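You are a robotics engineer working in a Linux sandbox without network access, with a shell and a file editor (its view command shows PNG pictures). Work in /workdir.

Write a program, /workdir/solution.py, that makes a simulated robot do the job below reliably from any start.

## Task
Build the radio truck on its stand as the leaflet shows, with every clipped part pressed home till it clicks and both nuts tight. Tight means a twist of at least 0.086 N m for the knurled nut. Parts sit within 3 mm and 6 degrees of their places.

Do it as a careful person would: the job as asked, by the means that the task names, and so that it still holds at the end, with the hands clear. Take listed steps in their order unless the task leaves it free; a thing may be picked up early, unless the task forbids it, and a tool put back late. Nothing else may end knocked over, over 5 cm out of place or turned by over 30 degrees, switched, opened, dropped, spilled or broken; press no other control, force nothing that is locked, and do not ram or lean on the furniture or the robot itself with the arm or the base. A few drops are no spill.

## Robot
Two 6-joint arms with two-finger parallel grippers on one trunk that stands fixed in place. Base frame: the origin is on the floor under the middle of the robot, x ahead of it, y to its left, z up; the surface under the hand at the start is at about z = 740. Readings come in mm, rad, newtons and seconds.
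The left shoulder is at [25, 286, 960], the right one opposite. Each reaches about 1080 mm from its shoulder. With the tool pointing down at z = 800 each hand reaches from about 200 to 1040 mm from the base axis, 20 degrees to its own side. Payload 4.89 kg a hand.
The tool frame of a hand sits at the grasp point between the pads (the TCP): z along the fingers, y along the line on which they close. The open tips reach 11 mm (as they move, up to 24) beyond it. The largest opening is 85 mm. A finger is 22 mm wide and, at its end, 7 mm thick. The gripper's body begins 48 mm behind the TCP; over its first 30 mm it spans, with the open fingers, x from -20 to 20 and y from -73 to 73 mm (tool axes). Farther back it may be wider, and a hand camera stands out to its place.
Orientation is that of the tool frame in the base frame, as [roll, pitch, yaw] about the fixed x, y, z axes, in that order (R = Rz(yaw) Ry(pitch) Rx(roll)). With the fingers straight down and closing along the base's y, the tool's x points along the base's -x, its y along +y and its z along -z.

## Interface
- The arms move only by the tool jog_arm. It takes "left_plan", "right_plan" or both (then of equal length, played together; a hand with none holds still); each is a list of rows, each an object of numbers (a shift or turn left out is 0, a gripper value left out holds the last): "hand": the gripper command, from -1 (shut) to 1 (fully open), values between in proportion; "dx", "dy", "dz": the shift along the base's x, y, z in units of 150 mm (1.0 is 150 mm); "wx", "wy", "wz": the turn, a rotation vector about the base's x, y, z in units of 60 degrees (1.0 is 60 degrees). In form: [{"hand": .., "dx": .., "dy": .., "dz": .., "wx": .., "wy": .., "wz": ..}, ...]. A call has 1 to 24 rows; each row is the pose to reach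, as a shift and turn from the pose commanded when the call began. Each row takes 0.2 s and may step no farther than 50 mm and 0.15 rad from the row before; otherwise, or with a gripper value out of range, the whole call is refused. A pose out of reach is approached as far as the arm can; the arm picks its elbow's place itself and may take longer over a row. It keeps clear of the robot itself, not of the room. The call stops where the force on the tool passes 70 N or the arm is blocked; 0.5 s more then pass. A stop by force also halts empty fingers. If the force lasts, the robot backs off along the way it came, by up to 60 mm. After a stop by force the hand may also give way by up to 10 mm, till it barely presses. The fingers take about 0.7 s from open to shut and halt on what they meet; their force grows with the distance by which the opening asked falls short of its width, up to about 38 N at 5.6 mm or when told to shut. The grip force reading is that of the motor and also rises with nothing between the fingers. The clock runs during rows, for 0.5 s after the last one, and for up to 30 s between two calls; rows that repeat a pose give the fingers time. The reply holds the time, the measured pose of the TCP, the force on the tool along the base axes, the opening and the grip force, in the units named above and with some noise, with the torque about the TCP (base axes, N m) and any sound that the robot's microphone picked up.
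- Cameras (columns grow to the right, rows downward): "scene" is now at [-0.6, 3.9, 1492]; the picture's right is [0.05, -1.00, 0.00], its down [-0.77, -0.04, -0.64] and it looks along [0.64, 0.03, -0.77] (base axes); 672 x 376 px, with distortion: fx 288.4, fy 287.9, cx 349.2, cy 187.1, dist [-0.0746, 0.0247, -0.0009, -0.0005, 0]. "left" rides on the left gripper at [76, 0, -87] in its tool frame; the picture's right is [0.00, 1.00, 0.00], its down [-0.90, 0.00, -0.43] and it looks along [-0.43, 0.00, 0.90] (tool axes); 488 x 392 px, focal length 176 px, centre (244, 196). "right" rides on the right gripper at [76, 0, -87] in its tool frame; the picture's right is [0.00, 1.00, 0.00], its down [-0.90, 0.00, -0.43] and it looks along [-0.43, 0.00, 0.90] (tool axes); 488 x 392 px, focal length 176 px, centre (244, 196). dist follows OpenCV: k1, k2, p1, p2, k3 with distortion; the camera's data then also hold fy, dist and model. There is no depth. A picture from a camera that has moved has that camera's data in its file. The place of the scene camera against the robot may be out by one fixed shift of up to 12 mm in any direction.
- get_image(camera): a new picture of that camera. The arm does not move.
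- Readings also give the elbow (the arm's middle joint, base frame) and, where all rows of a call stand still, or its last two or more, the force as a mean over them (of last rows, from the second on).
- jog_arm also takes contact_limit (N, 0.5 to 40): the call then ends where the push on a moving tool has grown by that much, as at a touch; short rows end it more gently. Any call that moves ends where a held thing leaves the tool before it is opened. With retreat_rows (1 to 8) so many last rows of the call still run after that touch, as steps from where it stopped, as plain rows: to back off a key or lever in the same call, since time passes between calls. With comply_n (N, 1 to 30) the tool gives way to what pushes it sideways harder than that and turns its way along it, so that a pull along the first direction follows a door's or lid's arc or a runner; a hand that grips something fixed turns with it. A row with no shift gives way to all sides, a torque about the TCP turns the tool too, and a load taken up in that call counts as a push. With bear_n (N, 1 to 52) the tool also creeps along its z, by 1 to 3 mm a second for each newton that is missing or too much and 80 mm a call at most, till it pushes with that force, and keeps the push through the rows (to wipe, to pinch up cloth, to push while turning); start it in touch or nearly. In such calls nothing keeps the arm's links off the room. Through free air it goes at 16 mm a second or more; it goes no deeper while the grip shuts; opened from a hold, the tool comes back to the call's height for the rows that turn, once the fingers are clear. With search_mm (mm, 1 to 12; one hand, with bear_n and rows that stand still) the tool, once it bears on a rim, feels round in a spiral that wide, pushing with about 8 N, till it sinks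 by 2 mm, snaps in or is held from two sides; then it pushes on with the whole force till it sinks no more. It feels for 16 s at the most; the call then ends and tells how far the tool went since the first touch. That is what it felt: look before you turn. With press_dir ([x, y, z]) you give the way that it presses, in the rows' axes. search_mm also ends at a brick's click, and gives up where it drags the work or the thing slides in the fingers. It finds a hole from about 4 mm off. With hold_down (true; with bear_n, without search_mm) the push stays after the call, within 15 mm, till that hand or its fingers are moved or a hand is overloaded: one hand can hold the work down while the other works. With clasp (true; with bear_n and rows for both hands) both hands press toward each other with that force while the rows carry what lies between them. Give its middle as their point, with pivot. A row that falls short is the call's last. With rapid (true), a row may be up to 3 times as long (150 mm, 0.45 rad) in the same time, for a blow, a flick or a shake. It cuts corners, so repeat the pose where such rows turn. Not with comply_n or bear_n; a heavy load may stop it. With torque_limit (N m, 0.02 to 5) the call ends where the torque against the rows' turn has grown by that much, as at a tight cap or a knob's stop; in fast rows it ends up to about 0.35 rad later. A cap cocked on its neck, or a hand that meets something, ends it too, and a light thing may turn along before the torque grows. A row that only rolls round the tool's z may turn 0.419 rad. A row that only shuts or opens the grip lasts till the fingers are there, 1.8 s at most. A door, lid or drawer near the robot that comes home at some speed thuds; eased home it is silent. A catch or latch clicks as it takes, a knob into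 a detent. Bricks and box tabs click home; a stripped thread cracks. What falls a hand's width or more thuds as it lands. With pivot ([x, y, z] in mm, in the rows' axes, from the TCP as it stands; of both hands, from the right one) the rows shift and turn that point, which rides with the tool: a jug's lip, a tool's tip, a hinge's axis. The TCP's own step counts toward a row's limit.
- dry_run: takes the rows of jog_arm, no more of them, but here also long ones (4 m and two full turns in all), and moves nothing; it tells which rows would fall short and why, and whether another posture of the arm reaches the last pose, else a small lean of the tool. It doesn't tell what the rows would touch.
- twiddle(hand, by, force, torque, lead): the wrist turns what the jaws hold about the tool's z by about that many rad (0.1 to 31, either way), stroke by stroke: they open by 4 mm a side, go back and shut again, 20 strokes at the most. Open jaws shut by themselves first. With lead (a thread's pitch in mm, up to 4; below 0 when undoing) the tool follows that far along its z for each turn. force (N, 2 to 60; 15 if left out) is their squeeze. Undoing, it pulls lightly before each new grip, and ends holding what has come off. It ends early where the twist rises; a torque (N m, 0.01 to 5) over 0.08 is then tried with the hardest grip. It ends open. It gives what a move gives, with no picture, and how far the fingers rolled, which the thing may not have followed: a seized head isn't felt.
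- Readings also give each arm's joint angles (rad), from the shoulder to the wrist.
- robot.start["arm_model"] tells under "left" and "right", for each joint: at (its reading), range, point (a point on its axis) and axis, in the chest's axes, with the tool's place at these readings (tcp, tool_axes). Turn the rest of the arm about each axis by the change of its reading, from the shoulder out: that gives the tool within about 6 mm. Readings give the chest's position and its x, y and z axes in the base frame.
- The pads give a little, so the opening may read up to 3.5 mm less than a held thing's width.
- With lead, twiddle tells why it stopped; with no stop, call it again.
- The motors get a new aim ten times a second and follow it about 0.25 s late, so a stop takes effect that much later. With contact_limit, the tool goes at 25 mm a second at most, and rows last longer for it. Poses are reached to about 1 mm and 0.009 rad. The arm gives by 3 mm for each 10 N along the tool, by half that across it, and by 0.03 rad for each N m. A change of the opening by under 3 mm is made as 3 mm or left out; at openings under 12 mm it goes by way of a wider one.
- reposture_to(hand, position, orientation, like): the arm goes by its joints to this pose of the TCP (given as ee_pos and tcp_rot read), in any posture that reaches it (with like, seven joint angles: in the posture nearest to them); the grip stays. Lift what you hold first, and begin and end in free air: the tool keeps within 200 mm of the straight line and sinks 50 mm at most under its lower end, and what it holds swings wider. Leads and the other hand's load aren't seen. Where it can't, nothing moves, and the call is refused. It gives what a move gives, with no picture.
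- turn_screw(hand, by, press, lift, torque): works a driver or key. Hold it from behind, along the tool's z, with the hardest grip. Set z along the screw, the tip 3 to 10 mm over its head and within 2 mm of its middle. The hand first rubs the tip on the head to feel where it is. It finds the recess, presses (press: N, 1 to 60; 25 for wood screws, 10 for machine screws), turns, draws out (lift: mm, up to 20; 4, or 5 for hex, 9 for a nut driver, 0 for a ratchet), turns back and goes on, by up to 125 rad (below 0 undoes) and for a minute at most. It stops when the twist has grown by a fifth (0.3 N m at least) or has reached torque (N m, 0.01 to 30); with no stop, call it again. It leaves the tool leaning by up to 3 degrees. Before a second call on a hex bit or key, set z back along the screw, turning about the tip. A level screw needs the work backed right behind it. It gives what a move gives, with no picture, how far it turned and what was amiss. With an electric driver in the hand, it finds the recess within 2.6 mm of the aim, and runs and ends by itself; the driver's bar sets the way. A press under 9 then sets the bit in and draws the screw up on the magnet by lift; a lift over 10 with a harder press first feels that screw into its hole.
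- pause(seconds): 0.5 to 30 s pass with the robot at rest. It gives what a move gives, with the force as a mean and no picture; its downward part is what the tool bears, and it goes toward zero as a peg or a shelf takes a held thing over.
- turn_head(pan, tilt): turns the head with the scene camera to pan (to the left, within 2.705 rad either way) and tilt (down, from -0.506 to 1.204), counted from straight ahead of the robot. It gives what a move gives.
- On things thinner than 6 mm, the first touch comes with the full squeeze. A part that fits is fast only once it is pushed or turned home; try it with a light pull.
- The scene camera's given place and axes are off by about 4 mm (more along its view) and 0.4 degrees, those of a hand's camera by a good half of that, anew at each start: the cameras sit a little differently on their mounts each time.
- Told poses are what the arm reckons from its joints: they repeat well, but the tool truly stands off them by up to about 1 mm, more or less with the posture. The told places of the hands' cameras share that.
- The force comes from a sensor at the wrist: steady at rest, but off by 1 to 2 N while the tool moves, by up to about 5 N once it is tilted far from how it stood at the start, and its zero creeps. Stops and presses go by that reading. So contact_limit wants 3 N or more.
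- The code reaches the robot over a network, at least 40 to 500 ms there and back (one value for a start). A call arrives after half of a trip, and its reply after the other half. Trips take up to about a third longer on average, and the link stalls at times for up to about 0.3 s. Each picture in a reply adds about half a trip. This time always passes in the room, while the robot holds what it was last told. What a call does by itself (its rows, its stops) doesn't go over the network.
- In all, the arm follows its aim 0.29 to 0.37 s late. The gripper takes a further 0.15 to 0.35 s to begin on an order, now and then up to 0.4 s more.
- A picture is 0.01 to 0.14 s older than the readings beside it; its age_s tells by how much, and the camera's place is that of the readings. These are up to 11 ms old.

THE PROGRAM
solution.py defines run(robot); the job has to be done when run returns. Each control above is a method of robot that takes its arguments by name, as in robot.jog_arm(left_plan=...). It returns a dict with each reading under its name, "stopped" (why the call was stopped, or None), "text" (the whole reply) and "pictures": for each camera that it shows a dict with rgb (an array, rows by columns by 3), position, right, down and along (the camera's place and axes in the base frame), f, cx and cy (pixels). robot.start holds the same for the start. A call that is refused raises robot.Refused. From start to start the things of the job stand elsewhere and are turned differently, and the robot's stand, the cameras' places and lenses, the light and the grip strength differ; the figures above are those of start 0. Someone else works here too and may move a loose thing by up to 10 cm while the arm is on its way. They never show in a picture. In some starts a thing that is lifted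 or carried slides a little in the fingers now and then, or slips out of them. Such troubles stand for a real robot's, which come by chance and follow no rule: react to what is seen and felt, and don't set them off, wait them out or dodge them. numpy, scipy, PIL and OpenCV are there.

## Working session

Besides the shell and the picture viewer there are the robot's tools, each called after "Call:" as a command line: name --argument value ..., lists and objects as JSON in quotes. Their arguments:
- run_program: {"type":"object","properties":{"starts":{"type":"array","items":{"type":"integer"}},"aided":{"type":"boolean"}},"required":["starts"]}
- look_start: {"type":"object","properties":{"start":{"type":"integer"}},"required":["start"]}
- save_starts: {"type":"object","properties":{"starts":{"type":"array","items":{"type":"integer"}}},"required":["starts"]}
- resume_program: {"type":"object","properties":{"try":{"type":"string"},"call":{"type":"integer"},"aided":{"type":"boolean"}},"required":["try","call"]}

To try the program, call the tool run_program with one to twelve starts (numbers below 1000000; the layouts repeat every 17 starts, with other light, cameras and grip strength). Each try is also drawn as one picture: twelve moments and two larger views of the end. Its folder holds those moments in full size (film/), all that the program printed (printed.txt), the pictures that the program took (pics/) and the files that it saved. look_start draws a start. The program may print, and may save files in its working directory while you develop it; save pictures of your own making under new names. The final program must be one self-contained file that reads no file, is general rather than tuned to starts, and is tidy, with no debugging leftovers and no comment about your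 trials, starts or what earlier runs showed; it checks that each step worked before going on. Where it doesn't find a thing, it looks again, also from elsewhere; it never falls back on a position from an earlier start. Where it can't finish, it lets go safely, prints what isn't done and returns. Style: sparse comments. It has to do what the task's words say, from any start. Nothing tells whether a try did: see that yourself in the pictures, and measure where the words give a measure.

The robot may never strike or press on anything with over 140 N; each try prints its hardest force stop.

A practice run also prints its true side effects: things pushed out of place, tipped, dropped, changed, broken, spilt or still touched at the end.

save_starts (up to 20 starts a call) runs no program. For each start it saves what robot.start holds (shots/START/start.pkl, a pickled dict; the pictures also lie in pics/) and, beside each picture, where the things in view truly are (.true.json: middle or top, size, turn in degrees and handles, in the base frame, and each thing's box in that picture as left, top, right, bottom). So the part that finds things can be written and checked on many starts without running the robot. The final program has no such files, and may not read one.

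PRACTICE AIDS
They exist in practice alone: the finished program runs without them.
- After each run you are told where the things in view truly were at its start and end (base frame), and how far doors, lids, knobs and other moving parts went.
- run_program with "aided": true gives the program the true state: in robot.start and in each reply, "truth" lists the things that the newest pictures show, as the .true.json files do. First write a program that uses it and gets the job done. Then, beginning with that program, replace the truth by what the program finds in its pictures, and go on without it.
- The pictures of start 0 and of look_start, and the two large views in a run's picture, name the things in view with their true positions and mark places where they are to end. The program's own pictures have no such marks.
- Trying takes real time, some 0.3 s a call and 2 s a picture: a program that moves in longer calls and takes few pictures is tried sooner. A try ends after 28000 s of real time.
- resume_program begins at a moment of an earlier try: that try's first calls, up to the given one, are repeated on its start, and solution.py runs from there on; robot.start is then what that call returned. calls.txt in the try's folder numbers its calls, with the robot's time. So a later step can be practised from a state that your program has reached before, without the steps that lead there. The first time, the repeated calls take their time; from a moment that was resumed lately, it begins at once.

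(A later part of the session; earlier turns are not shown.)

```bash
cd /workdir; ls; wc -l src/*.py dev/*.py tools/*.py; cat src/a_geometry.py
```

```text
dev
pics
runs
shots
solution.py
src
start0
tools
v
  211 src/a_geometry.py
  129 src/b1_models.py
   26 src/b2_gripper.py
   32 src/b3_bench.py
  248 src/c_vision.py
  110 src/d_arm.py
   86 src/e_scene.py
   80 src/f_look.py
   14 dev/rec.py
   11 dev/survey.py
   49 tools/ba.py
    6 tools/build.py
   12 tools/d7.py
   68 tools/fit0.py
   21 tools/geo.py
   26 tools/lib.py
    8 tools/m.py
   18 tools/mock.py
   43 tools/ortho.py
   48 tools/x0.py
 1246 total
"""Builds the radio truck on its stand, part by part, in the order of the leaflet."""
import collections
import functools
import itertools

import cv2
import numpy as np
from scipy.spatial import ConvexHull, cKDTree
from scipy.spatial.transform import Rotation

cv2.setNumThreads(1)

# ---------------------------------------------------------------- poses (4 x 4, mm)

EX, EY, EZ = np.eye(3)
RANDOM = np.random.default_rng(0)


def unit(v):
    return v / (np.linalg.norm(v, axis=-1, keepdims=True) + 1e-12)


def rotation(vector):
    return Rotation.from_rotvec(vector).as_matrix()


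def rotvec(matrix):
    return Rotation.from_matrix(matrix).as_rotvec()


def pose(position=(0, 0, 0), axes=np.eye(3)):
    result = np.eye(4)
    result[:3, :3], result[:3, 3] = axes, position
    return result


def shift(x=0.0, y=0.0, z=0.0):
    return pose((x, y, z))


def turn(axis, degrees):
    return pose(axes=rotation(np.radians(degrees) * np.asarray(axis, float)))


def inverse(p):
    return pose(-p[:3, 3] @ p[:3, :3], p[:3, :3].T)


def apply(p, points):
    return points @ p[:3, :3].T + p[:3, 3]


def nudged(p, step):
    """The pose shifted by step[:3] and turned about its own origin by step[3:]."""
    return pose(p[:3, 3] + step[:3], rotation(step[3:6]) @ p[:3, :3])


def difference(a, b):
    return np.r_[a[:3, 3] - b[:3, 3], rotvec(a[:3, :3] @ b[:3, :3].T)]


def distance(a, b):
    return float(np.linalg.norm(a[:3, 3] - b[:3, 3]))


def angle(u, v):
    return float(np.degrees(np.arccos(np.clip(unit(u) @ unit(v), -1, 1))))


def swing(u, v):
    """The shortest rotation that takes direction u to direction v."""
    axis = np.cross(u, v)
    if np.linalg.norm(axis) < 1e-6:
        axis = np.cross(u, EX if abs(u[0]) < 0.9 else EY)
    return rotation(unit(axis) * np.radians(angle(u, v)))


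# ---------------------------------------------------------------- solids made of convex pieces

WOOD, BLACK, GREY, WHITE, RED, ORANGE, YELLOW, GREEN, BLUE, PURPLE, ANY = range(11)


def box(x, y, z, colour):
    spans = [(-s, s) if np.isscalar(s) else s for s in (x, y, z)]
    return np.array(list(itertools.product(*spans)), float), colour


def rod(axis, at, profile, colour, sides=20):
    """A convex turned piece along an axis; the profile lists (height, radius)."""
    a = (np.arange(sides) + 0.5) * 2 * np.pi / sides
    rings = [np.c_[at[0] + r * np.cos(a), at[1] + r * np.sin(a), np.full(sides, h)] for h, r in profile]
    return np.vstack(rings)[:, {'x': [2, 0, 1], 'y': [0, 2, 1], 'z': [0, 1, 2]}[axis]], colour


def tube(axis, at, span, radius, colour, sides=20):
    return rod(axis, at, [(span[0], radius), (span[1], radius)], colour, sides)


def slab(half_x, half_y, radius, z, colour):
    a = np.radians(np.linspace(0, 90, 5))
    corner = np.c_[half_x - radius + radius * np.cos(a), half_y - radius + radius * np.sin(a)]
    return np.array([(sx * x, sy * y, h) for x, y in corner for sx in (-1, 1) for sy in (-1, 1) for h in z]), colour


def hull(points, colour):
    return np.array(points, float), colour


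class Solid:
    def __init__(self, pieces, spacing=2.0):
        self.pieces = pieces
        self.corners = np.vstack([points for points, _ in pieces])
        self.low, self.high = self.corners.min(0), self.corners.max(0)
        self.middle = (self.low + self.high) / 2
        self.radius = float(np.linalg.norm(self.corners - self.middle, axis=1).max())
        planes, owners, samples = [], [], []
        for index, (points, _) in enumerate(pieces):
            shell = ConvexHull(points)
            faces, face_of = np.unique(shell.equations.round(4) + 0.0, axis=0, return_inverse=True)
            planes.append(faces)
            owners += [index] * len(faces)
            for i, k in zip(*np.nonzero(face_of[shell.neighbors] > face_of[:, None])):
                a, b = points[np.delete(shell.simplices[i], k)]
                length = np.linalg.norm(b - a)
                count = max(1, round(length / spacing))
                common = np.r_[(b - a) / length, faces[face_of[i], :3], faces[face_of[shell.neighbors[i, k]], :3], length / count]
                samples.append(np.c_[a + np.outer((np.arange(count) + 0.5) / count, b - a), np.tile(common, (count, 1))])
        self.planes = np.vstack(planes).astype(np.float32)
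        self.owners = np.array(owners)
        self.first = np.searchsorted(self.owners, np.arange(len(pieces) + 1))
        self.colours = np.array([colour for _, colour in pieces])[self.owners]
        self.bounds = np.array([(points.min(0), points.max(0)) for points, _ in pieces], np.float32)
        self.edges = np.vstack(samples)
        self.probes = np.vstack([self.corners, self.edges[:, :3]])
        self.sharp = (self.edges[:, 6:9] * self.edges[:, 9:12]).sum(1) < 0.8

    def depth(self, points):
        """How far each point lies outside the solid (negative: inside)."""
        heights = self.planes[:, :3] @ points.T.astype(np.float32) + self.planes[:, 3:]
        return np.min([heights[a:b].max(0) for a, b in itertools.pairwise(self.first)], axis=0)

    def skin(self):
        """Points spread evenly over the surface, in random order: places, normals, colours, and the whole area."""
        shells = [ConvexHull(points) for points, _ in self.pieces]
        corners = np.vstack([shell.points[shell.simplices] for shell in shells])
        normals = np.vstack([shell.equations[:, :3] for shell in shells])
        colours = np.concatenate([[colour] * len(shell.simplices) for shell, (_, colour) in zip(shells, self.pieces)])
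        areas = np.linalg.norm(np.cross(corners[:, 1] - corners[:, 0], corners[:, 2] - corners[:, 0]), axis=1) / 2
        which = RANDOM.choice(len(areas), 3000, p=areas / areas.sum())
        points = np.einsum('nk,nkd->nd', RANDOM.dirichlet((1, 1, 1), len(which)), corners[which])
        bare = self.depth(points + 0.1 * normals[which]) > 0.05
        points, which = points[bare], which[bare]
        order, apart = [0], np.full(len(points), np.inf)
        marks = np.c_[points, normals[which] * 2]
        while len(order) < 500:
            apart = np.minimum(apart, np.linalg.norm(marks - marks[order[-1]], axis=1))
            order.append(int(apart.argmax()))
        return points[order].astype(np.float32), normals[which[order]].astype(np.float32), colours[which[order]], areas.sum() * bare.mean()

    def cast(self, origin, rays):
        """For each ray, the multiple of it at which it meets the solid, and the face met (-1: none)."""
        rays = rays.astype(np.float32)
        origin = np.broadcast_to(origin, rays.shape).astype(np.float32)
        reach, face = np.full(len(rays), np.inf, np.float32), np.full(len(rays), -1)
        scale = 1 / np.where(rays == 0, np.float32(1e-9), rays)
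        ends = [(self.bounds[:, side, :, None] - origin.T) * scale.T for side in (0, 1)]
        near, far = np.minimum(*ends).max(1), np.maximum(*ends).min(1)
        for index, passes in enumerate((near <= far) & (far > 0)):
            which = np.nonzero(passes & (near[index] < reach))[0]
            if len(which):
                planes = self.planes[self.first[index]:self.first[index + 1]]
                slope = planes[:, :3] @ rays[which].T + np.float32(1e-12)
                cut = -(planes[:, :3] @ origin[which].T + planes[:, 3:]) / slope
                entries = np.where(slope < 0, cut, -np.inf)
                entry = entries.max(0)
                met = (entry < np.where(slope > 0, cut, np.inf).min(0)) & (entry > 0) & (entry < reach[which])
                reach[which[met]], face[which[met]] = entry[met], self.first[index] + entries.argmax(0)[met]
        return reach, face

    def outline(self, eye, width):
        """Edge points seen from the eye: place, direction across, length, and the faces on either side."""
        sight = self.edges[:, :3] - eye
        front_a, front_b = (self.edges[:, 6:9] * sight).sum(1) < 0, (self.edges[:, 9:12] * sight).sum(1) < 0
        edges = self.edges[(front_a != front_b) | (self.sharp & front_a)]
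        sight = edges[:, :3] - eye
        depth = np.linalg.norm(sight, axis=1)
        across = np.cross(sight / depth[:, None], edges[:, 3:6])
        length, across = edges[:, 12] * np.linalg.norm(across, axis=1), unit(across)
        reach, face = self.cast(eye, np.vstack([sight - width * across, sight + width * across]))
        gap, face = (np.minimum(reach, 9).reshape(2, -1) - 1) * depth, face.reshape(2, -1)
        colour = np.where(face < 0, -1, self.colours[face])
        bent = (self.planes[face[0], :3] * self.planes[face[1], :3]).sum(1) < 0.8
        keep = (gap.min(0) > -1 - 6 * width) & (gap.min(0) < 1 + 6 * width)
        keep &= (colour[0] != colour[1]) | bent | (abs(gap[0] - gap[1]) > 6)
        flip = gap[0] > gap[1]
        across[flip], face[:, flip] = -across[flip], face[::-1, flip]
        return edges[keep, :3], across[keep], length[keep], face[:, keep]


def gap(first, first_pose, second, second_pose, within=15.0):
    """The clearance between two solids, where it is less than the given limit."""
    relative = inverse(second_pose) @ first_pose
    least = within
    if np.linalg.norm(apply(relative, first.middle) - second.middle) < first.radius + second.radius + within:
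        for a, b, move in ((first, second, relative), (second, first, inverse(relative))):
            points = apply(move, a.probes)
            points = points[((points > b.low - least) & (points < b.high + least)).all(1)]
            if len(points):
                least = min(least, float(b.depth(points).min()))
    return least
```

```bash
cd /workdir; cat src/b1_models.py src/b2_gripper.py src/b3_bench.py
```

```text
# ---------------------------------------------------------------- the kit; x to the truck's front, y to its left

BOTH = (-1, 1)
THIN = 0.15


def sided(span, side):
    return side * span[0], side * span[1]


def post(x, y, profile, colour=GREY):
    return rod('z', (x, y), profile, colour, 12)


def spot(x, y, z, radius, colour):
    return tube('z', (x, y), (z - THIN, z + THIN), radius, colour, 12)


def chassis_pieces():
    pieces = [slab(138, 34, 10, (-2.6, 0), GREY), hull([(x, y, z) for x, y in ((110, -7), (110, 7), (118.5, 0)) for z in (0, THIN)], WHITE)]
    for side in BOTH:
        pieces.append(box((-76, 73), sided((31.4, 34), side), (0, 10.6), GREY))
        for x in (-88, 85):
            pieces.append(box((x - 3.3, x + 3.3), sided((24, 34), side), (0, 11.4), GREY))
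            pieces += [hull([(x + end * (7.65 + a * (4.35 - cut)), side * (29 + b * (5 - cut)), z)
                             for a in BOTH for b in BOTH for z, cut in ((0, 0), (25.5, 0), (27.5, 1.1))], GREY) for end in BOTH]
        pieces += [post(129 * end, 15 * side, [(0, 2.3), (9, 2.3)]) for end in BOTH]
    for x in (-106, 104):
        pieces += [post(x, 0, [(0, 4), (42, 4)]), post(x, 0, [(42, 2.5), (53, 2.5)])]
    for x in (-47, 31):
        pieces += [post(x, 0, [(0, 4), (18, 4)]), post(x, 0, [(18, 1.8), (33, 1.8)], ANY)]
    return pieces


def axle_pieces(outer, geared):
    pieces = [tube('y', (0, 0), (-35, 35), 2.8, ANY, 12), tube('y', (0, 0), (-12, 12), 4.8, BLACK, 12)]
    for side in BOTH:
        pieces += [rod('y', (0, 0), [(side * 39.3, 27), (side * 42, 29.6), (side * (outer - 3), 29.6), (side * outer, 27)], BLACK, 24),
                   tube('y', (0, 0), sided((39.1, outer + THIN), side), 18, ANY),
                   tube('y', (0, 0), sided((34.4, 39), side), 4.3, BLACK, 12)]
    if geared:
        pieces.append(tube('y', (0, 0), (15, 21), 13, WHITE))
    return pieces


def motor_pieces():
    return [rod('y', (0, 0), [(-15.5, 12), (9.5, 12), (11, 10.5)], GREY), tube('y', (0, 0), (-20.5, -15.5), 12, RED),
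            tube('y', (0, 0), (-21, -20.5), 11.5, ANY), tube('y', (0, 0), (11, 15), 1.2, ANY, 8), tube('y', (0, 0), (15, 21), 8.5, YELLOW)]


def keeper_pieces():
    pieces = [box(11.5, 34.5, (0, 2.5), BLUE), box(5, 16, (2.5, 11.5), BLUE)]
    for side in BOTH:
        pieces += [box(7, sided((32, 34.5), side), (-7, 0), BLUE), box(3, sided((24, 32), side), (-11.5, 0), BLUE)]
    return pieces


def servo_pieces():
    return [box(11.5, 6, (-15, 7), PURPLE), tube('z', (5.5, 0), (7, 11), 5.5, PURPLE), tube('z', (5.5, 0), (11, 13), 2.3, WHITE, 12),
            box((-8, 9), 2, (13, 14.7), WHITE)]


def receiver_pieces():
    return [box(13, 8, 8, GREEN)] + [box((x - 1, x + 1), 5.5, (8, 8 + THIN), BLACK) for x in (-8, -4, 4, 8)]


def battery_pieces():
    return [box(31, 16, 9, BLUE), box(27.5, 13, (9, 9 + THIN), WHITE)]


def strap_pieces():
    return [slab(46, 7, 5, (0, 3), BLACK), box(16, 3.5, (3, 13), BLACK)] + [spot(39 * side, 0, z, 2.5, ANY) for side in BOTH for z in (0, 3)]


def nut_pieces():
    return [tube('z', (0, 0), (-6.3, 6.3), 7.8, RED)] + [spot(0, 0, 6.3 * side, 2.7, ANY) for side in BOTH]


def bumper_pieces():
    return [slab(8.5, 29, 6, (-8, 8), ORANGE)] + [spot(0, 15 * side, 8 * end, 2.6, BLACK) for side in BOTH for end in BOTH]


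def body_pieces():
    def pane(points, out):
        return hull([np.add(p, lift * np.array(out)) for p in points for lift in (-1, 0.3)], BLACK)

    cab = [(x, side * 28, z) for side in BOTH for x, z in ((-36, 0), (46, 0), (-32, 29), (22, 29))]
    pieces = [slab(118, 38, 14, (-24.5, 0), YELLOW), hull(cab, YELLOW), box((52, 92), 13, (0, 1.5), YELLOW),
              pane([(x, side * 26, z) for side in BOTH for x, z in ((42.5, 4.2), (24, 26.6))], (0.77, 0, 0.64)),
              box((118, 118.3), 13, (-17, -5), BLACK), post(66, 27, [(0, 4.5), (10, 4.5)], BLACK)]
    pieces += [spot(x, 0, 0, 2.9, BLACK) for x in (-106, 104)]
    for side in BOTH:
        pieces += [post(-76, 18 * side, [(0, 2), (7, 2)], YELLOW), post(4, 15 * side, [(29, 2), (36, 2)], YELLOW),
                   pane([(x, side * 28, z) for x, z in ((-24, 5), (38, 5), (20, 25), (-24, 25))], (0, side, 0)),
                   box(100, sided((38, 38.2), side), (-11, -8), BLACK)]
    return pieces


def spoiler_pieces():
    pieces = [box(15, 44, (20, 23), RED), box((-15, -13), 44, (23, 29), RED)]
    for side in BOTH:
        pieces += [box(17, sided((44, 46), side), (18, 34), RED), post(0, 18 * side, [(0, 5), (20, 5)], RED)]
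    return pieces


def lamp_bar_pieces():
    return [box(5.5, 25, 6, BLACK)] + [tube('x', (y, 0), (5.5, 6.5), 4, WHITE, 12) for y in (-18, -6, 6, 18)] + [
        spot(0, 15 * side, -6, 2.4, ANY) for side in BOTH]


def stopper_pieces():
    return [rod('z', (0, 0), [(-6.7, 7), (5.2, 7), (6.7, 5.5)], BLACK), spot(0, 0, -6.7, 2.8, ANY)]


def aerial_pieces():
    return [post(0, 0, [(-8, 2), (0, 2)], BLACK), post(0, 0, [(0, 3.5), (14, 3.5)], BLACK), post(0, 0, [(14, 1.5), (100, 1.5)], WHITE),
            post(0, 0, [(100, 2.5), (107, 2.5)], RED)]


SOLIDS = {
    'chassis': Solid(chassis_pieces(), 3),
    'geared axle': Solid(axle_pieces(64, True), 3),
    'plain axle': Solid(axle_pieces(58, False), 3),
    'motor': Solid(motor_pieces()), 'keeper': Solid(keeper_pieces()), 'servo': Solid(servo_pieces()), 'receiver': Solid(receiver_pieces()),
    'battery': Solid(battery_pieces()), 'strap': Solid(strap_pieces()), 'nut': Solid(nut_pieces()), 'bumper': Solid(bumper_pieces()),
    'body': Solid(body_pieces(), 3), 'spoiler': Solid(spoiler_pieces()), 'lamp bar': Solid(lamp_bar_pieces()), 'stopper': Solid(stopper_pieces()), 'aerial': Solid(aerial_pieces()),
}


# ---------------------------------------------------------------- the gripper, in the tool frame

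def finger_tip(opening):
    return np.sqrt(57.5 ** 2 - (opening / 2 - 5.65) ** 2) - 33


@functools.cache
def gripper(opening):
    def link(half_x, joints, side):
        ring = np.radians(np.arange(22.5, 360, 45))
        return hull([(x, side * (y + 6.3 * np.cos(a)), z + 6.3 * np.sin(a)) for x in (-half_x, half_x) for y, z in joints for a in ring], BLACK)

    pad, tip = opening / 2, finger_tip(opening)
    swung = 0.51 - np.arcsin((pad - 5.65) / 57.5)
    inner, outer, crank = (pad + 7.5, tip - 44.5), (pad + 25.5, tip - 51), (30.6 + 32 * np.cos(swung), -83.5 + 32 * np.sin(swung))
    pieces = []
    for side in BOTH:
        pieces += [box(11, sided((pad, pad + 7), side), (tip - 37.5, tip), BLACK),
                   hull([(x, side * (pad + y), tip - z) for x in (-7, 7) for y, z in ((7, 6), (13, 9), (14.5, 44), (7, 44))], BLACK),
                   link(13.5, (inner, outer), side), link(17, (inner, (13.2, -77.5)), side), link(16, (outer, crank), side)]
    pieces += [hull([(a * x, b * y, z) for a in BOTH for b in BOTH for x, y, z in ((13, 21, -48), (18, 38, -66), (20, 42, -100))], BLACK),
               tube('z', (0, 0), (-200, -95), 40, BLACK, 12), box((-57, -36), 17, (-123, -84), BLACK),
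               hull([(x, y, z) for y in (-16, 16) for x, z in ((38, -125), (38, -112), (62, -90), (90, -77), (100, -98), (70, -112))], BLACK)]
    return Solid(pieces, 6)


# ---------------------------------------------------------------- the workplace, seen from the chassis on its stand

TABLE, BOARD_TOP = -40.3, -26.3
BOARD_SPAN = np.array([(-449, -128), (449, 172)])


def easel(x, foot):
    return hull([(end, y, z) for end in x for y, z in ((foot, TABLE), (foot + 165, 230), (foot + 220, TABLE))], WHITE)


def fixture_pieces():
    def block(x, y, height):
        return box(x, y, (BOARD_TOP, BOARD_TOP + height), WOOD)

    pieces = [box(*BOARD_SPAN.T, (TABLE, BOARD_TOP), WOOD), block((241, 270), (3, 31), 15)]
    pieces += [block((x - 3.5, x + 3.5), (32, 152), 3) for x in (-329, -290, -244, -205)]
    pieces += [block((-401, -366), (y - 3, y + 3), 12) for y in (25, 48)] + [block((x - 12, x + 12), (-68, -28), 10) for x in (-263, -205)]
    pieces += [block((383, 387), (y - 2, y + 2), 8) for y in (0, -36)]
    for side in BOTH:
        pieces += [block(sided((26, 50), side), 46, 23.6), block(sided((138.5, 150), side), 15, 31)]
        pieces += [block(sided((26, 50), side), sided((34.5, 46), end), 31) for end in BOTH]
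    return pieces


FIXTURES = Solid(fixture_pieces(), 4)
NEIGHBOURS = Solid([box((485, 610), (-135, -75), (TABLE, 0), GREEN), box((488, 592), (-22, 22), (TABLE, -3), WHITE),
                    box((492, 558), (68, 108), (TABLE, 18), YELLOW)], 4)
ROOM = Solid([box((-900, 1500), (-900, 900), (-80, TABLE), WOOD), box((-900, -625), (-900, 900), (TABLE, 1200), GREY),
              box((-900, 1500), (375, 900), (TABLE, 1200), GREY), box((295, 1500), (265, 400), (185, 255), WHITE),
              easel((-255, 190), 178), easel((605, 1060), 158)], 40)
```

```bash
cd /workdir; cat src/c_vision.py
```

```text
# ---------------------------------------------------------------- pictures

# Mean and spread of log red/green, log green/blue and log brightness, all counted from those of the wood.
PALETTE = {
    WOOD: ((0.01, 0.01, -0.3), (0.05, 0.07, 0.6)),
    BLACK: ((-0.12, -0.28, -1.1), (0.07, 0.12, 0.65)),
    GREY: ((-0.14, -0.33, -0.35), (0.07, 0.1, 0.5)),
    WHITE: ((-0.11, -0.28, 0.1), (0.06, 0.1, 0.45)),
    RED: ((0.65, -0.2, -0.5), (0.25, 0.15, 0.55)),
    ORANGE: ((0.35, 0.3, -0.3), (0.13, 0.22, 0.55)),
    YELLOW: ((0.07, 0.8, -0.35), (0.08, 0.36, 0.5)),
    GREEN: ((-0.58, 0.15, -0.7), (0.2, 0.15, 0.5)),
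    BLUE: ((-0.52, -0.75, -0.55), (0.22, 0.18, 0.6)),
    PURPLE: ((0.13, -0.68, -0.9), (0.12, 0.27, 0.6)),
}
FULL = 100


def sample(image, pixels):
    flat = pixels.astype(np.float32).reshape(-1, 2)
    padded = np.resize(flat, (-(-len(flat) // 1024), 1024, 2))
    values = cv2.remap(image, padded, None, cv2.INTER_LINEAR)
    return values.reshape((-1,) + image.shape[2:])[:len(flat)].reshape(pixels.shape[:-1] + image.shape[2:])


class View:
    """A picture of a hand's camera. The mount is that camera's error of place, shared by all its views."""

    def __init__(self, picture, mount, tool, opening):
        axes = np.stack([picture['right'], picture['down'], picture['along']], 1)
        self.told = pose(picture['position'], Rotation.from_matrix(axes).as_matrix())
        self.mount, self.tool = mount, tool
        self.focal, self.centre = picture['f'], np.array([picture['cx'], picture['cy']]) - 0.5
        self.rgb = np.asarray(picture['rgb'])
        self.tones = cv2.GaussianBlur(np.sqrt(self.rgb.astype(np.float32) + 6), (0, 0), 0.6)
        covered = np.zeros(self.rgb.shape[:2], np.uint8)
        for points, _ in gripper(round(opening)).pieces[:-3]:
            shape = cv2.convexHull((self.project(apply(tool, points)).clip(-999, 999) * 16).astype(np.int32))
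            cv2.fillConvexPoly(covered, shape, 1, shift=4)
        covered[[0, -1]] = covered[:, [0, -1]] = 1
        self.free = 1 - cv2.dilate(covered, np.ones((3, 3), np.uint8))

    @property
    def camera(self):
        return self.told @ nudged(np.eye(4), self.mount)

    def pixels(self, local):
        return self.centre + self.focal * local[..., :2] / np.maximum(local[..., 2:], 1e-3)

    def project(self, points):
        return self.pixels(apply(inverse(self.camera), points))

    def cells(self, pixels):
        height, width = self.free.shape
        return (pixels[..., 1] + 0.5).clip(0, height - 1).astype(int) * width + (pixels[..., 0] + 0.5).clip(0, width - 1).astype(int)

    def sees(self, points):
        return self.free.ravel()[self.cells(self.project(points))] > 0

    def evidence(self):
        """For each colour and pixel: from -FULL (surely another colour) to FULL (surely this one); 0 where hidden."""
        logs = np.log(cv2.GaussianBlur(self.rgb.astype(np.float32), (0, 0), 0.7) + 8).reshape(-1, 3).T
        shades = np.stack([logs[0] - logs[1], logs[1] - logs[2], logs.mean(0)])
        wooden = (abs(shades[0] - 0.15) < 0.2) & (abs(shades[1] - 0.4) < 0.25) & (shades[2] > 3.6) & (self.free.ravel() > 0)
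        shades -= np.median(shades[:, wooden], axis=1, keepdims=True) if wooden.sum() > 500 else [[0.14], [0.35], [4.8]]
        odds = np.zeros((len(PALETTE), shades.shape[1]), np.float32)
        for colour, (mean, spread) in PALETTE.items():
            squares = (((shades - np.float32(mean)[:, None]) / np.float32(spread)[:, None]) ** 2).sum(0)
            odds[colour] = (1 + squares / 8) ** -5.5 / np.prod(spread)
        rest = odds[WOOD] + 0.01 * odds[1:].sum(0) + 0.1
        evidence = (odds - rest) / (odds + rest)
        evidence[WOOD] = np.tanh(np.log(odds[WOOD] / odds[1:].max(0)) / 2)
        return (np.vstack([evidence, 0 * rest]) * self.free.ravel() * FULL).astype(np.int8)

    def draw(self, solid, place, margin=0):
        """The pixels round a solid, and the colour that it gives each of them (-1: none)."""
        relative = inverse(place) @ self.camera
        corners = self.project(apply(place, solid.corners))
        low = np.floor(corners.min(0) - margin).clip(0, self.free.shape[::-1]).astype(int)
        high = np.ceil(corners.max(0) + margin + 1).clip(0, self.free.shape[::-1]).astype(int)
        pixels = np.stack(np.meshgrid(np.arange(low[0], high[0]), np.arange(low[1], high[1])), -1)
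        rays = np.c_[(pixels.reshape(-1, 2) - self.centre) / self.focal, np.ones(pixels.size // 2)]
        _, face = solid.cast(relative[:3, 3], rays @ relative[:3, :3].T)
        return self.cells(pixels), np.where(face < 0, -1, solid.colours[face]).reshape(pixels.shape[:2])

    def explain(self, solid, place):
        """Takes a known thing out of the colour evidence."""
        cells, colours = self.draw(solid, place, 2)
        if cells.size:
            matched = (colours >= 0) & (self.evidence[colours, cells] > -FULL / 2)
            self.evidence[:, cells[cv2.dilate(matched.astype(np.uint8), np.ones((3, 3), np.uint8)) > 0]] = 0


def nearest_views(views, point, count):
    seeing = [view for view in views if view.sees(point)]
    return sorted(seeing, key=lambda view: np.linalg.norm(view.camera[:3, 3] - point))[:count]


# ---------------------------------------------------------------- finding a pose by its colours

def likeness(solid, axes, places, views, count):
    """For many poses at once: the area (mm2) that has the right colour less the area that has not."""
    points, normals, colours = (values[:count] for values in solid.skin[:3])
    total = np.zeros(len(axes))
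    for view in views:
        camera = view.camera
        turned = (camera[:3, :3].T @ axes).astype(np.float32)
        moved = ((places - camera[:3, 3]) @ camera[:3, :3]).astype(np.float32)
        local = points @ turned.transpose(0, 2, 1) + moved[:, None]
        facing = -np.einsum('hij,hi->hj', turned, moved) @ normals.T - (normals * points).sum(1)
        matches = view.evidence[colours, view.cells(view.pixels(local))]
        total += (facing.clip(0) * matches).sum(1) / np.linalg.norm(moved, axis=1)
    return total * solid.skin[3] / (len(points) * FULL * len(views))


def settle(solid, axes, places, floor):
    """Lowers or raises the poses till they rest on the floor."""
    points = solid.skin[0][:120] @ axes.transpose(0, 2, 1) + places[:, None]
    return places + np.outer((floor(points) - points[..., 2]).max(1), EZ)


def climb(solid, axes, places, views, spread, floor=None, rounds=10):
    """Improves each pose by random steps that shrink; the spread gives their first size (mm, rad)."""
    tries = 48
    for size in np.geomspace(1, 0.2, rounds):
        steps = RANDOM.normal(size=(len(axes), tries, 6)) * spread * size
        steps[:, 0] = 0
        turned = rotation(steps[..., 3:].reshape(-1, 3)) @ axes.repeat(tries, 0)
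        moved = (places + axes @ solid.middle).repeat(tries, 0) + steps[..., :3].reshape(-1, 3) - turned @ solid.middle
        scores = likeness(solid, turned, settle(solid, turned, moved, floor) if floor else moved, views, 160).reshape(-1, tries)
        step = np.take_along_axis(steps, np.argsort(-scores, 1)[:, :5, None], 1).mean(1)
        middles, axes = places + axes @ solid.middle + step[:, :3], rotation(step[:, 3:]) @ axes
        places = middles - axes @ solid.middle
        places = settle(solid, axes, places, floor) if floor else places
    return axes, places, likeness(solid, axes, places, views, 500)


def search(solid, colour, ups, point, views, floor, tries=500, lean=1.0):
    """The best pose for each side that may lie upward, of a solid that covers this point; best first."""
    flat = np.array([swing(up, EZ) for up in ups]).repeat(tries, 0)
    axes = rotation(RANDOM.normal(size=(len(flat), 3)) * (0.12, 0.12, 0) * lean) @ rotation(np.outer(RANDOM.uniform(0, 2 * np.pi, len(flat)), EZ)) @ flat
    anchors = RANDOM.choice(solid.skin[0][solid.skin[2] == colour], len(flat))
    anchors += RANDOM.uniform(size=(len(flat), 1)) ** 2 * (solid.middle - anchors)
    places = settle(solid, axes, point - np.einsum('hij,hj->hi', axes, anchors), floor)
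    scores = likeness(solid, axes, places, views, 60).reshape(len(ups), tries)
    seeds = (np.argsort(-scores, 1)[:, :2] + tries * np.arange(len(ups))[:, None]).ravel()
    stride, twist = 1 + solid.radius / 20, min(0.25, 0.05 + 4 / solid.radius)
    axes, places, scores = climb(solid, axes[seeds], places[seeds], views, (stride, stride, 0, twist * lean, twist * lean, twist), floor)
    return [(scores[i], pose(places[i], axes[i])) for i in np.argsort(-scores)]


def blobs(colour, grid, views, size, count):
    """The points of a grid (3 mm) round which the views agree most on a colour."""
    total, weight = np.zeros(grid.shape[:2], np.float32), np.full(grid.shape[:2], 0.2, np.float32)
    for view in views:
        local = apply(inverse(view.camera), grid).astype(np.float32)
        cells = view.cells(view.pixels(local))
        nearness = view.free.ravel()[cells] * (9e4 / (local ** 2).sum(-1)).clip(0, 2) ** 2
        total, weight = total + nearness * view.evidence[colour, cells] / FULL, weight + nearness
    agreed = cv2.GaussianBlur((total / weight + 0.5).clip(0), (0, 0), size / 9)
    width = 2 * int(size / 3) + 1
    peaks = np.argwhere((agreed == cv2.dilate(agreed, np.ones((width, width), np.uint8))) & (agreed > 0.15))
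    return [grid[i, j] for i, j in sorted(peaks, key=lambda peak: -agreed[tuple(peak)])[:count]]


def agreement(solid, place, views):
    """The shares of a solid's picture that match in colour, and of its rim that wrongly have its main colour."""
    inside, outside = [], []
    for view in views:
        cells, colours = view.draw(solid, place, 4)
        if (colours >= 0).any():
            shown = (view.free.ravel()[cells] > 0)
            away = cv2.distanceTransform((colours < 0).astype(np.uint8), cv2.DIST_L2, 3)
            inside.append(view.evidence[colours, cells][shown & (colours >= 0) & (colours != ANY)])
            outside.append(view.evidence[np.bincount(colours[colours >= 0]).argmax(), cells][shown & (away > 1.5) & (away < 4)])
    inside, outside = np.concatenate(inside + [[0]]), np.concatenate(outside + [[0]])
    return float(inside.mean() / FULL), float(outside.clip(0).mean() / FULL)


# ---------------------------------------------------------------- refining a pose by its edges

Edges = collections.namedtuple('Edges', 'points local slope offset weight length strength')


def find_edges(solid, place, view, reach, screens):
    """Looks across each edge of the solid, within reach pixels, for the edge in the picture."""
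    relative = inverse(view.camera) @ place
    points, across, length, _ = solid.outline(inverse(relative)[:3, 3], 0.3)
    local = apply(relative, points)
    pixels = view.pixels(local)
    normal = (view.pixels(apply(relative, points + across * 0.1)) - pixels) / 0.1
    length, normal = np.minimum(length * np.linalg.norm(normal, axis=1) / 3, 1), unit(normal)
    shown = local[:, 2] > 20
    for side in (-reach, 0, reach):
        shown &= view.free.ravel()[view.cells(pixels + side * normal)] > 0
    for screen, screen_place in screens:
        eye = apply(inverse(screen_place), view.camera[:3, 3])
        shown[shown] = screen.cast(eye, apply(inverse(screen_place) @ place, points[shown]) - eye)[0] > 0.99
    if shown.sum() < 3:
        return None
    points, local, pixels, normal, length = (values[shown] for values in (points, local, pixels, normal, length))
    steps = np.arange(-reach - 1, reach + 1.01, 0.5)
    lines = pixels[:, None] + normal[:, None] * steps[:, None]
    profile = sum(sample(view.tones, lines + normal[:, None, ::-1] * (side, -side)) for side in (-0.8, 0, 0.8)) / 3
    contrast, steps = np.linalg.norm(profile[:, 2:] - profile[:, :-2], axis=2), steps[1:-1]
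    peaks = (contrast[:, 1:-1] >= contrast[:, 2:]) & (contrast[:, 1:-1] > contrast[:, :-2])
    best = (peaks * contrast[:, 1:-1] * np.exp(-(steps[1:-1] / reach) ** 2)).argmax(1)
    rows = np.arange(len(best))
    before, peak, after = (contrast[rows, best + k] for k in range(3))
    strength = peaks[rows, best] * np.minimum(peak / 1.2, 1) ** 2
    offset = (steps[best + 1] + 0.25 * (before - after) / np.minimum(before - 2 * peak + after, -1e-6)) * peaks[rows, best]
    slope = np.c_[normal, -(normal * local[:, :2]).sum(1) / local[:, 2]] * view.focal / local[:, 2:]
    return Edges(points, local, slope, offset, strength * length / (1 + (3 * offset / reach) ** 2), length, strength)


def refine(solid, place, views, spread=(20, 20, 20, 0.5, 0.5, 0.5), reaches=(4, 3, 3, 2, 2, 1.5), screens=(), calibrate=False,
           expected=None, frame=np.eye(3)):
    """The pose that lays the solid's edges on those in the views, and the share of them that then coincide.

    The spread tells how far (mm, rad; along the frame's axes) it may lie from the expected pose. To calibrate
    is to fit the mount of the views' camera as well.
    """
    expected = place if expected is None else expected
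    axes = np.kron(np.eye(2), frame)
    prior = np.zeros((12, 12))
    prior[:6, :6] = axes @ np.diag(np.array(spread, float) ** -2) @ axes.T
    prior[6:, 6:] = np.diag(np.repeat((3, 0.008) if calibrate else (1e-6, 1e-6), 3) ** -2)
    support = 0.0
    for reach in reaches:
        matrix, vector = prior.copy(), -prior @ np.r_[difference(place, expected), views[0].mount * calibrate]
        found = [(view, edges) for view in views if (edges := find_edges(solid, place, view, reach, screens))]
        for view, edges in found:
            slope = edges.slope @ view.camera[:3, :3].T
            rows = np.c_[slope, np.cross(edges.points @ place[:3, :3].T, slope), -edges.slope, -np.cross(edges.local, edges.slope)]
            normal, pull = (rows.T * edges.weight) @ rows, (rows.T * edges.weight) @ edges.offset
            # Each view may itself be out of place by a fraction of a millimetre.
            give = normal[:, :3] @ np.linalg.inv(normal[:3, :3] + np.eye(3) / 0.25 ** 2)
            matrix, vector = matrix + normal - give @ normal[:3], vector + pull - give @ pull[:3]
        step = np.linalg.solve(matrix, vector)
        place = nudged(place, step[:6])
        views[0].mount += step[6:] * calibrate
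        if found:
            support = (sum(edges.length * np.sqrt(edges.strength) @ np.exp(-edges.offset ** 2) for _, edges in found)
                       / sum(edges.length.sum() for _, edges in found))
    return place, float(support)
```

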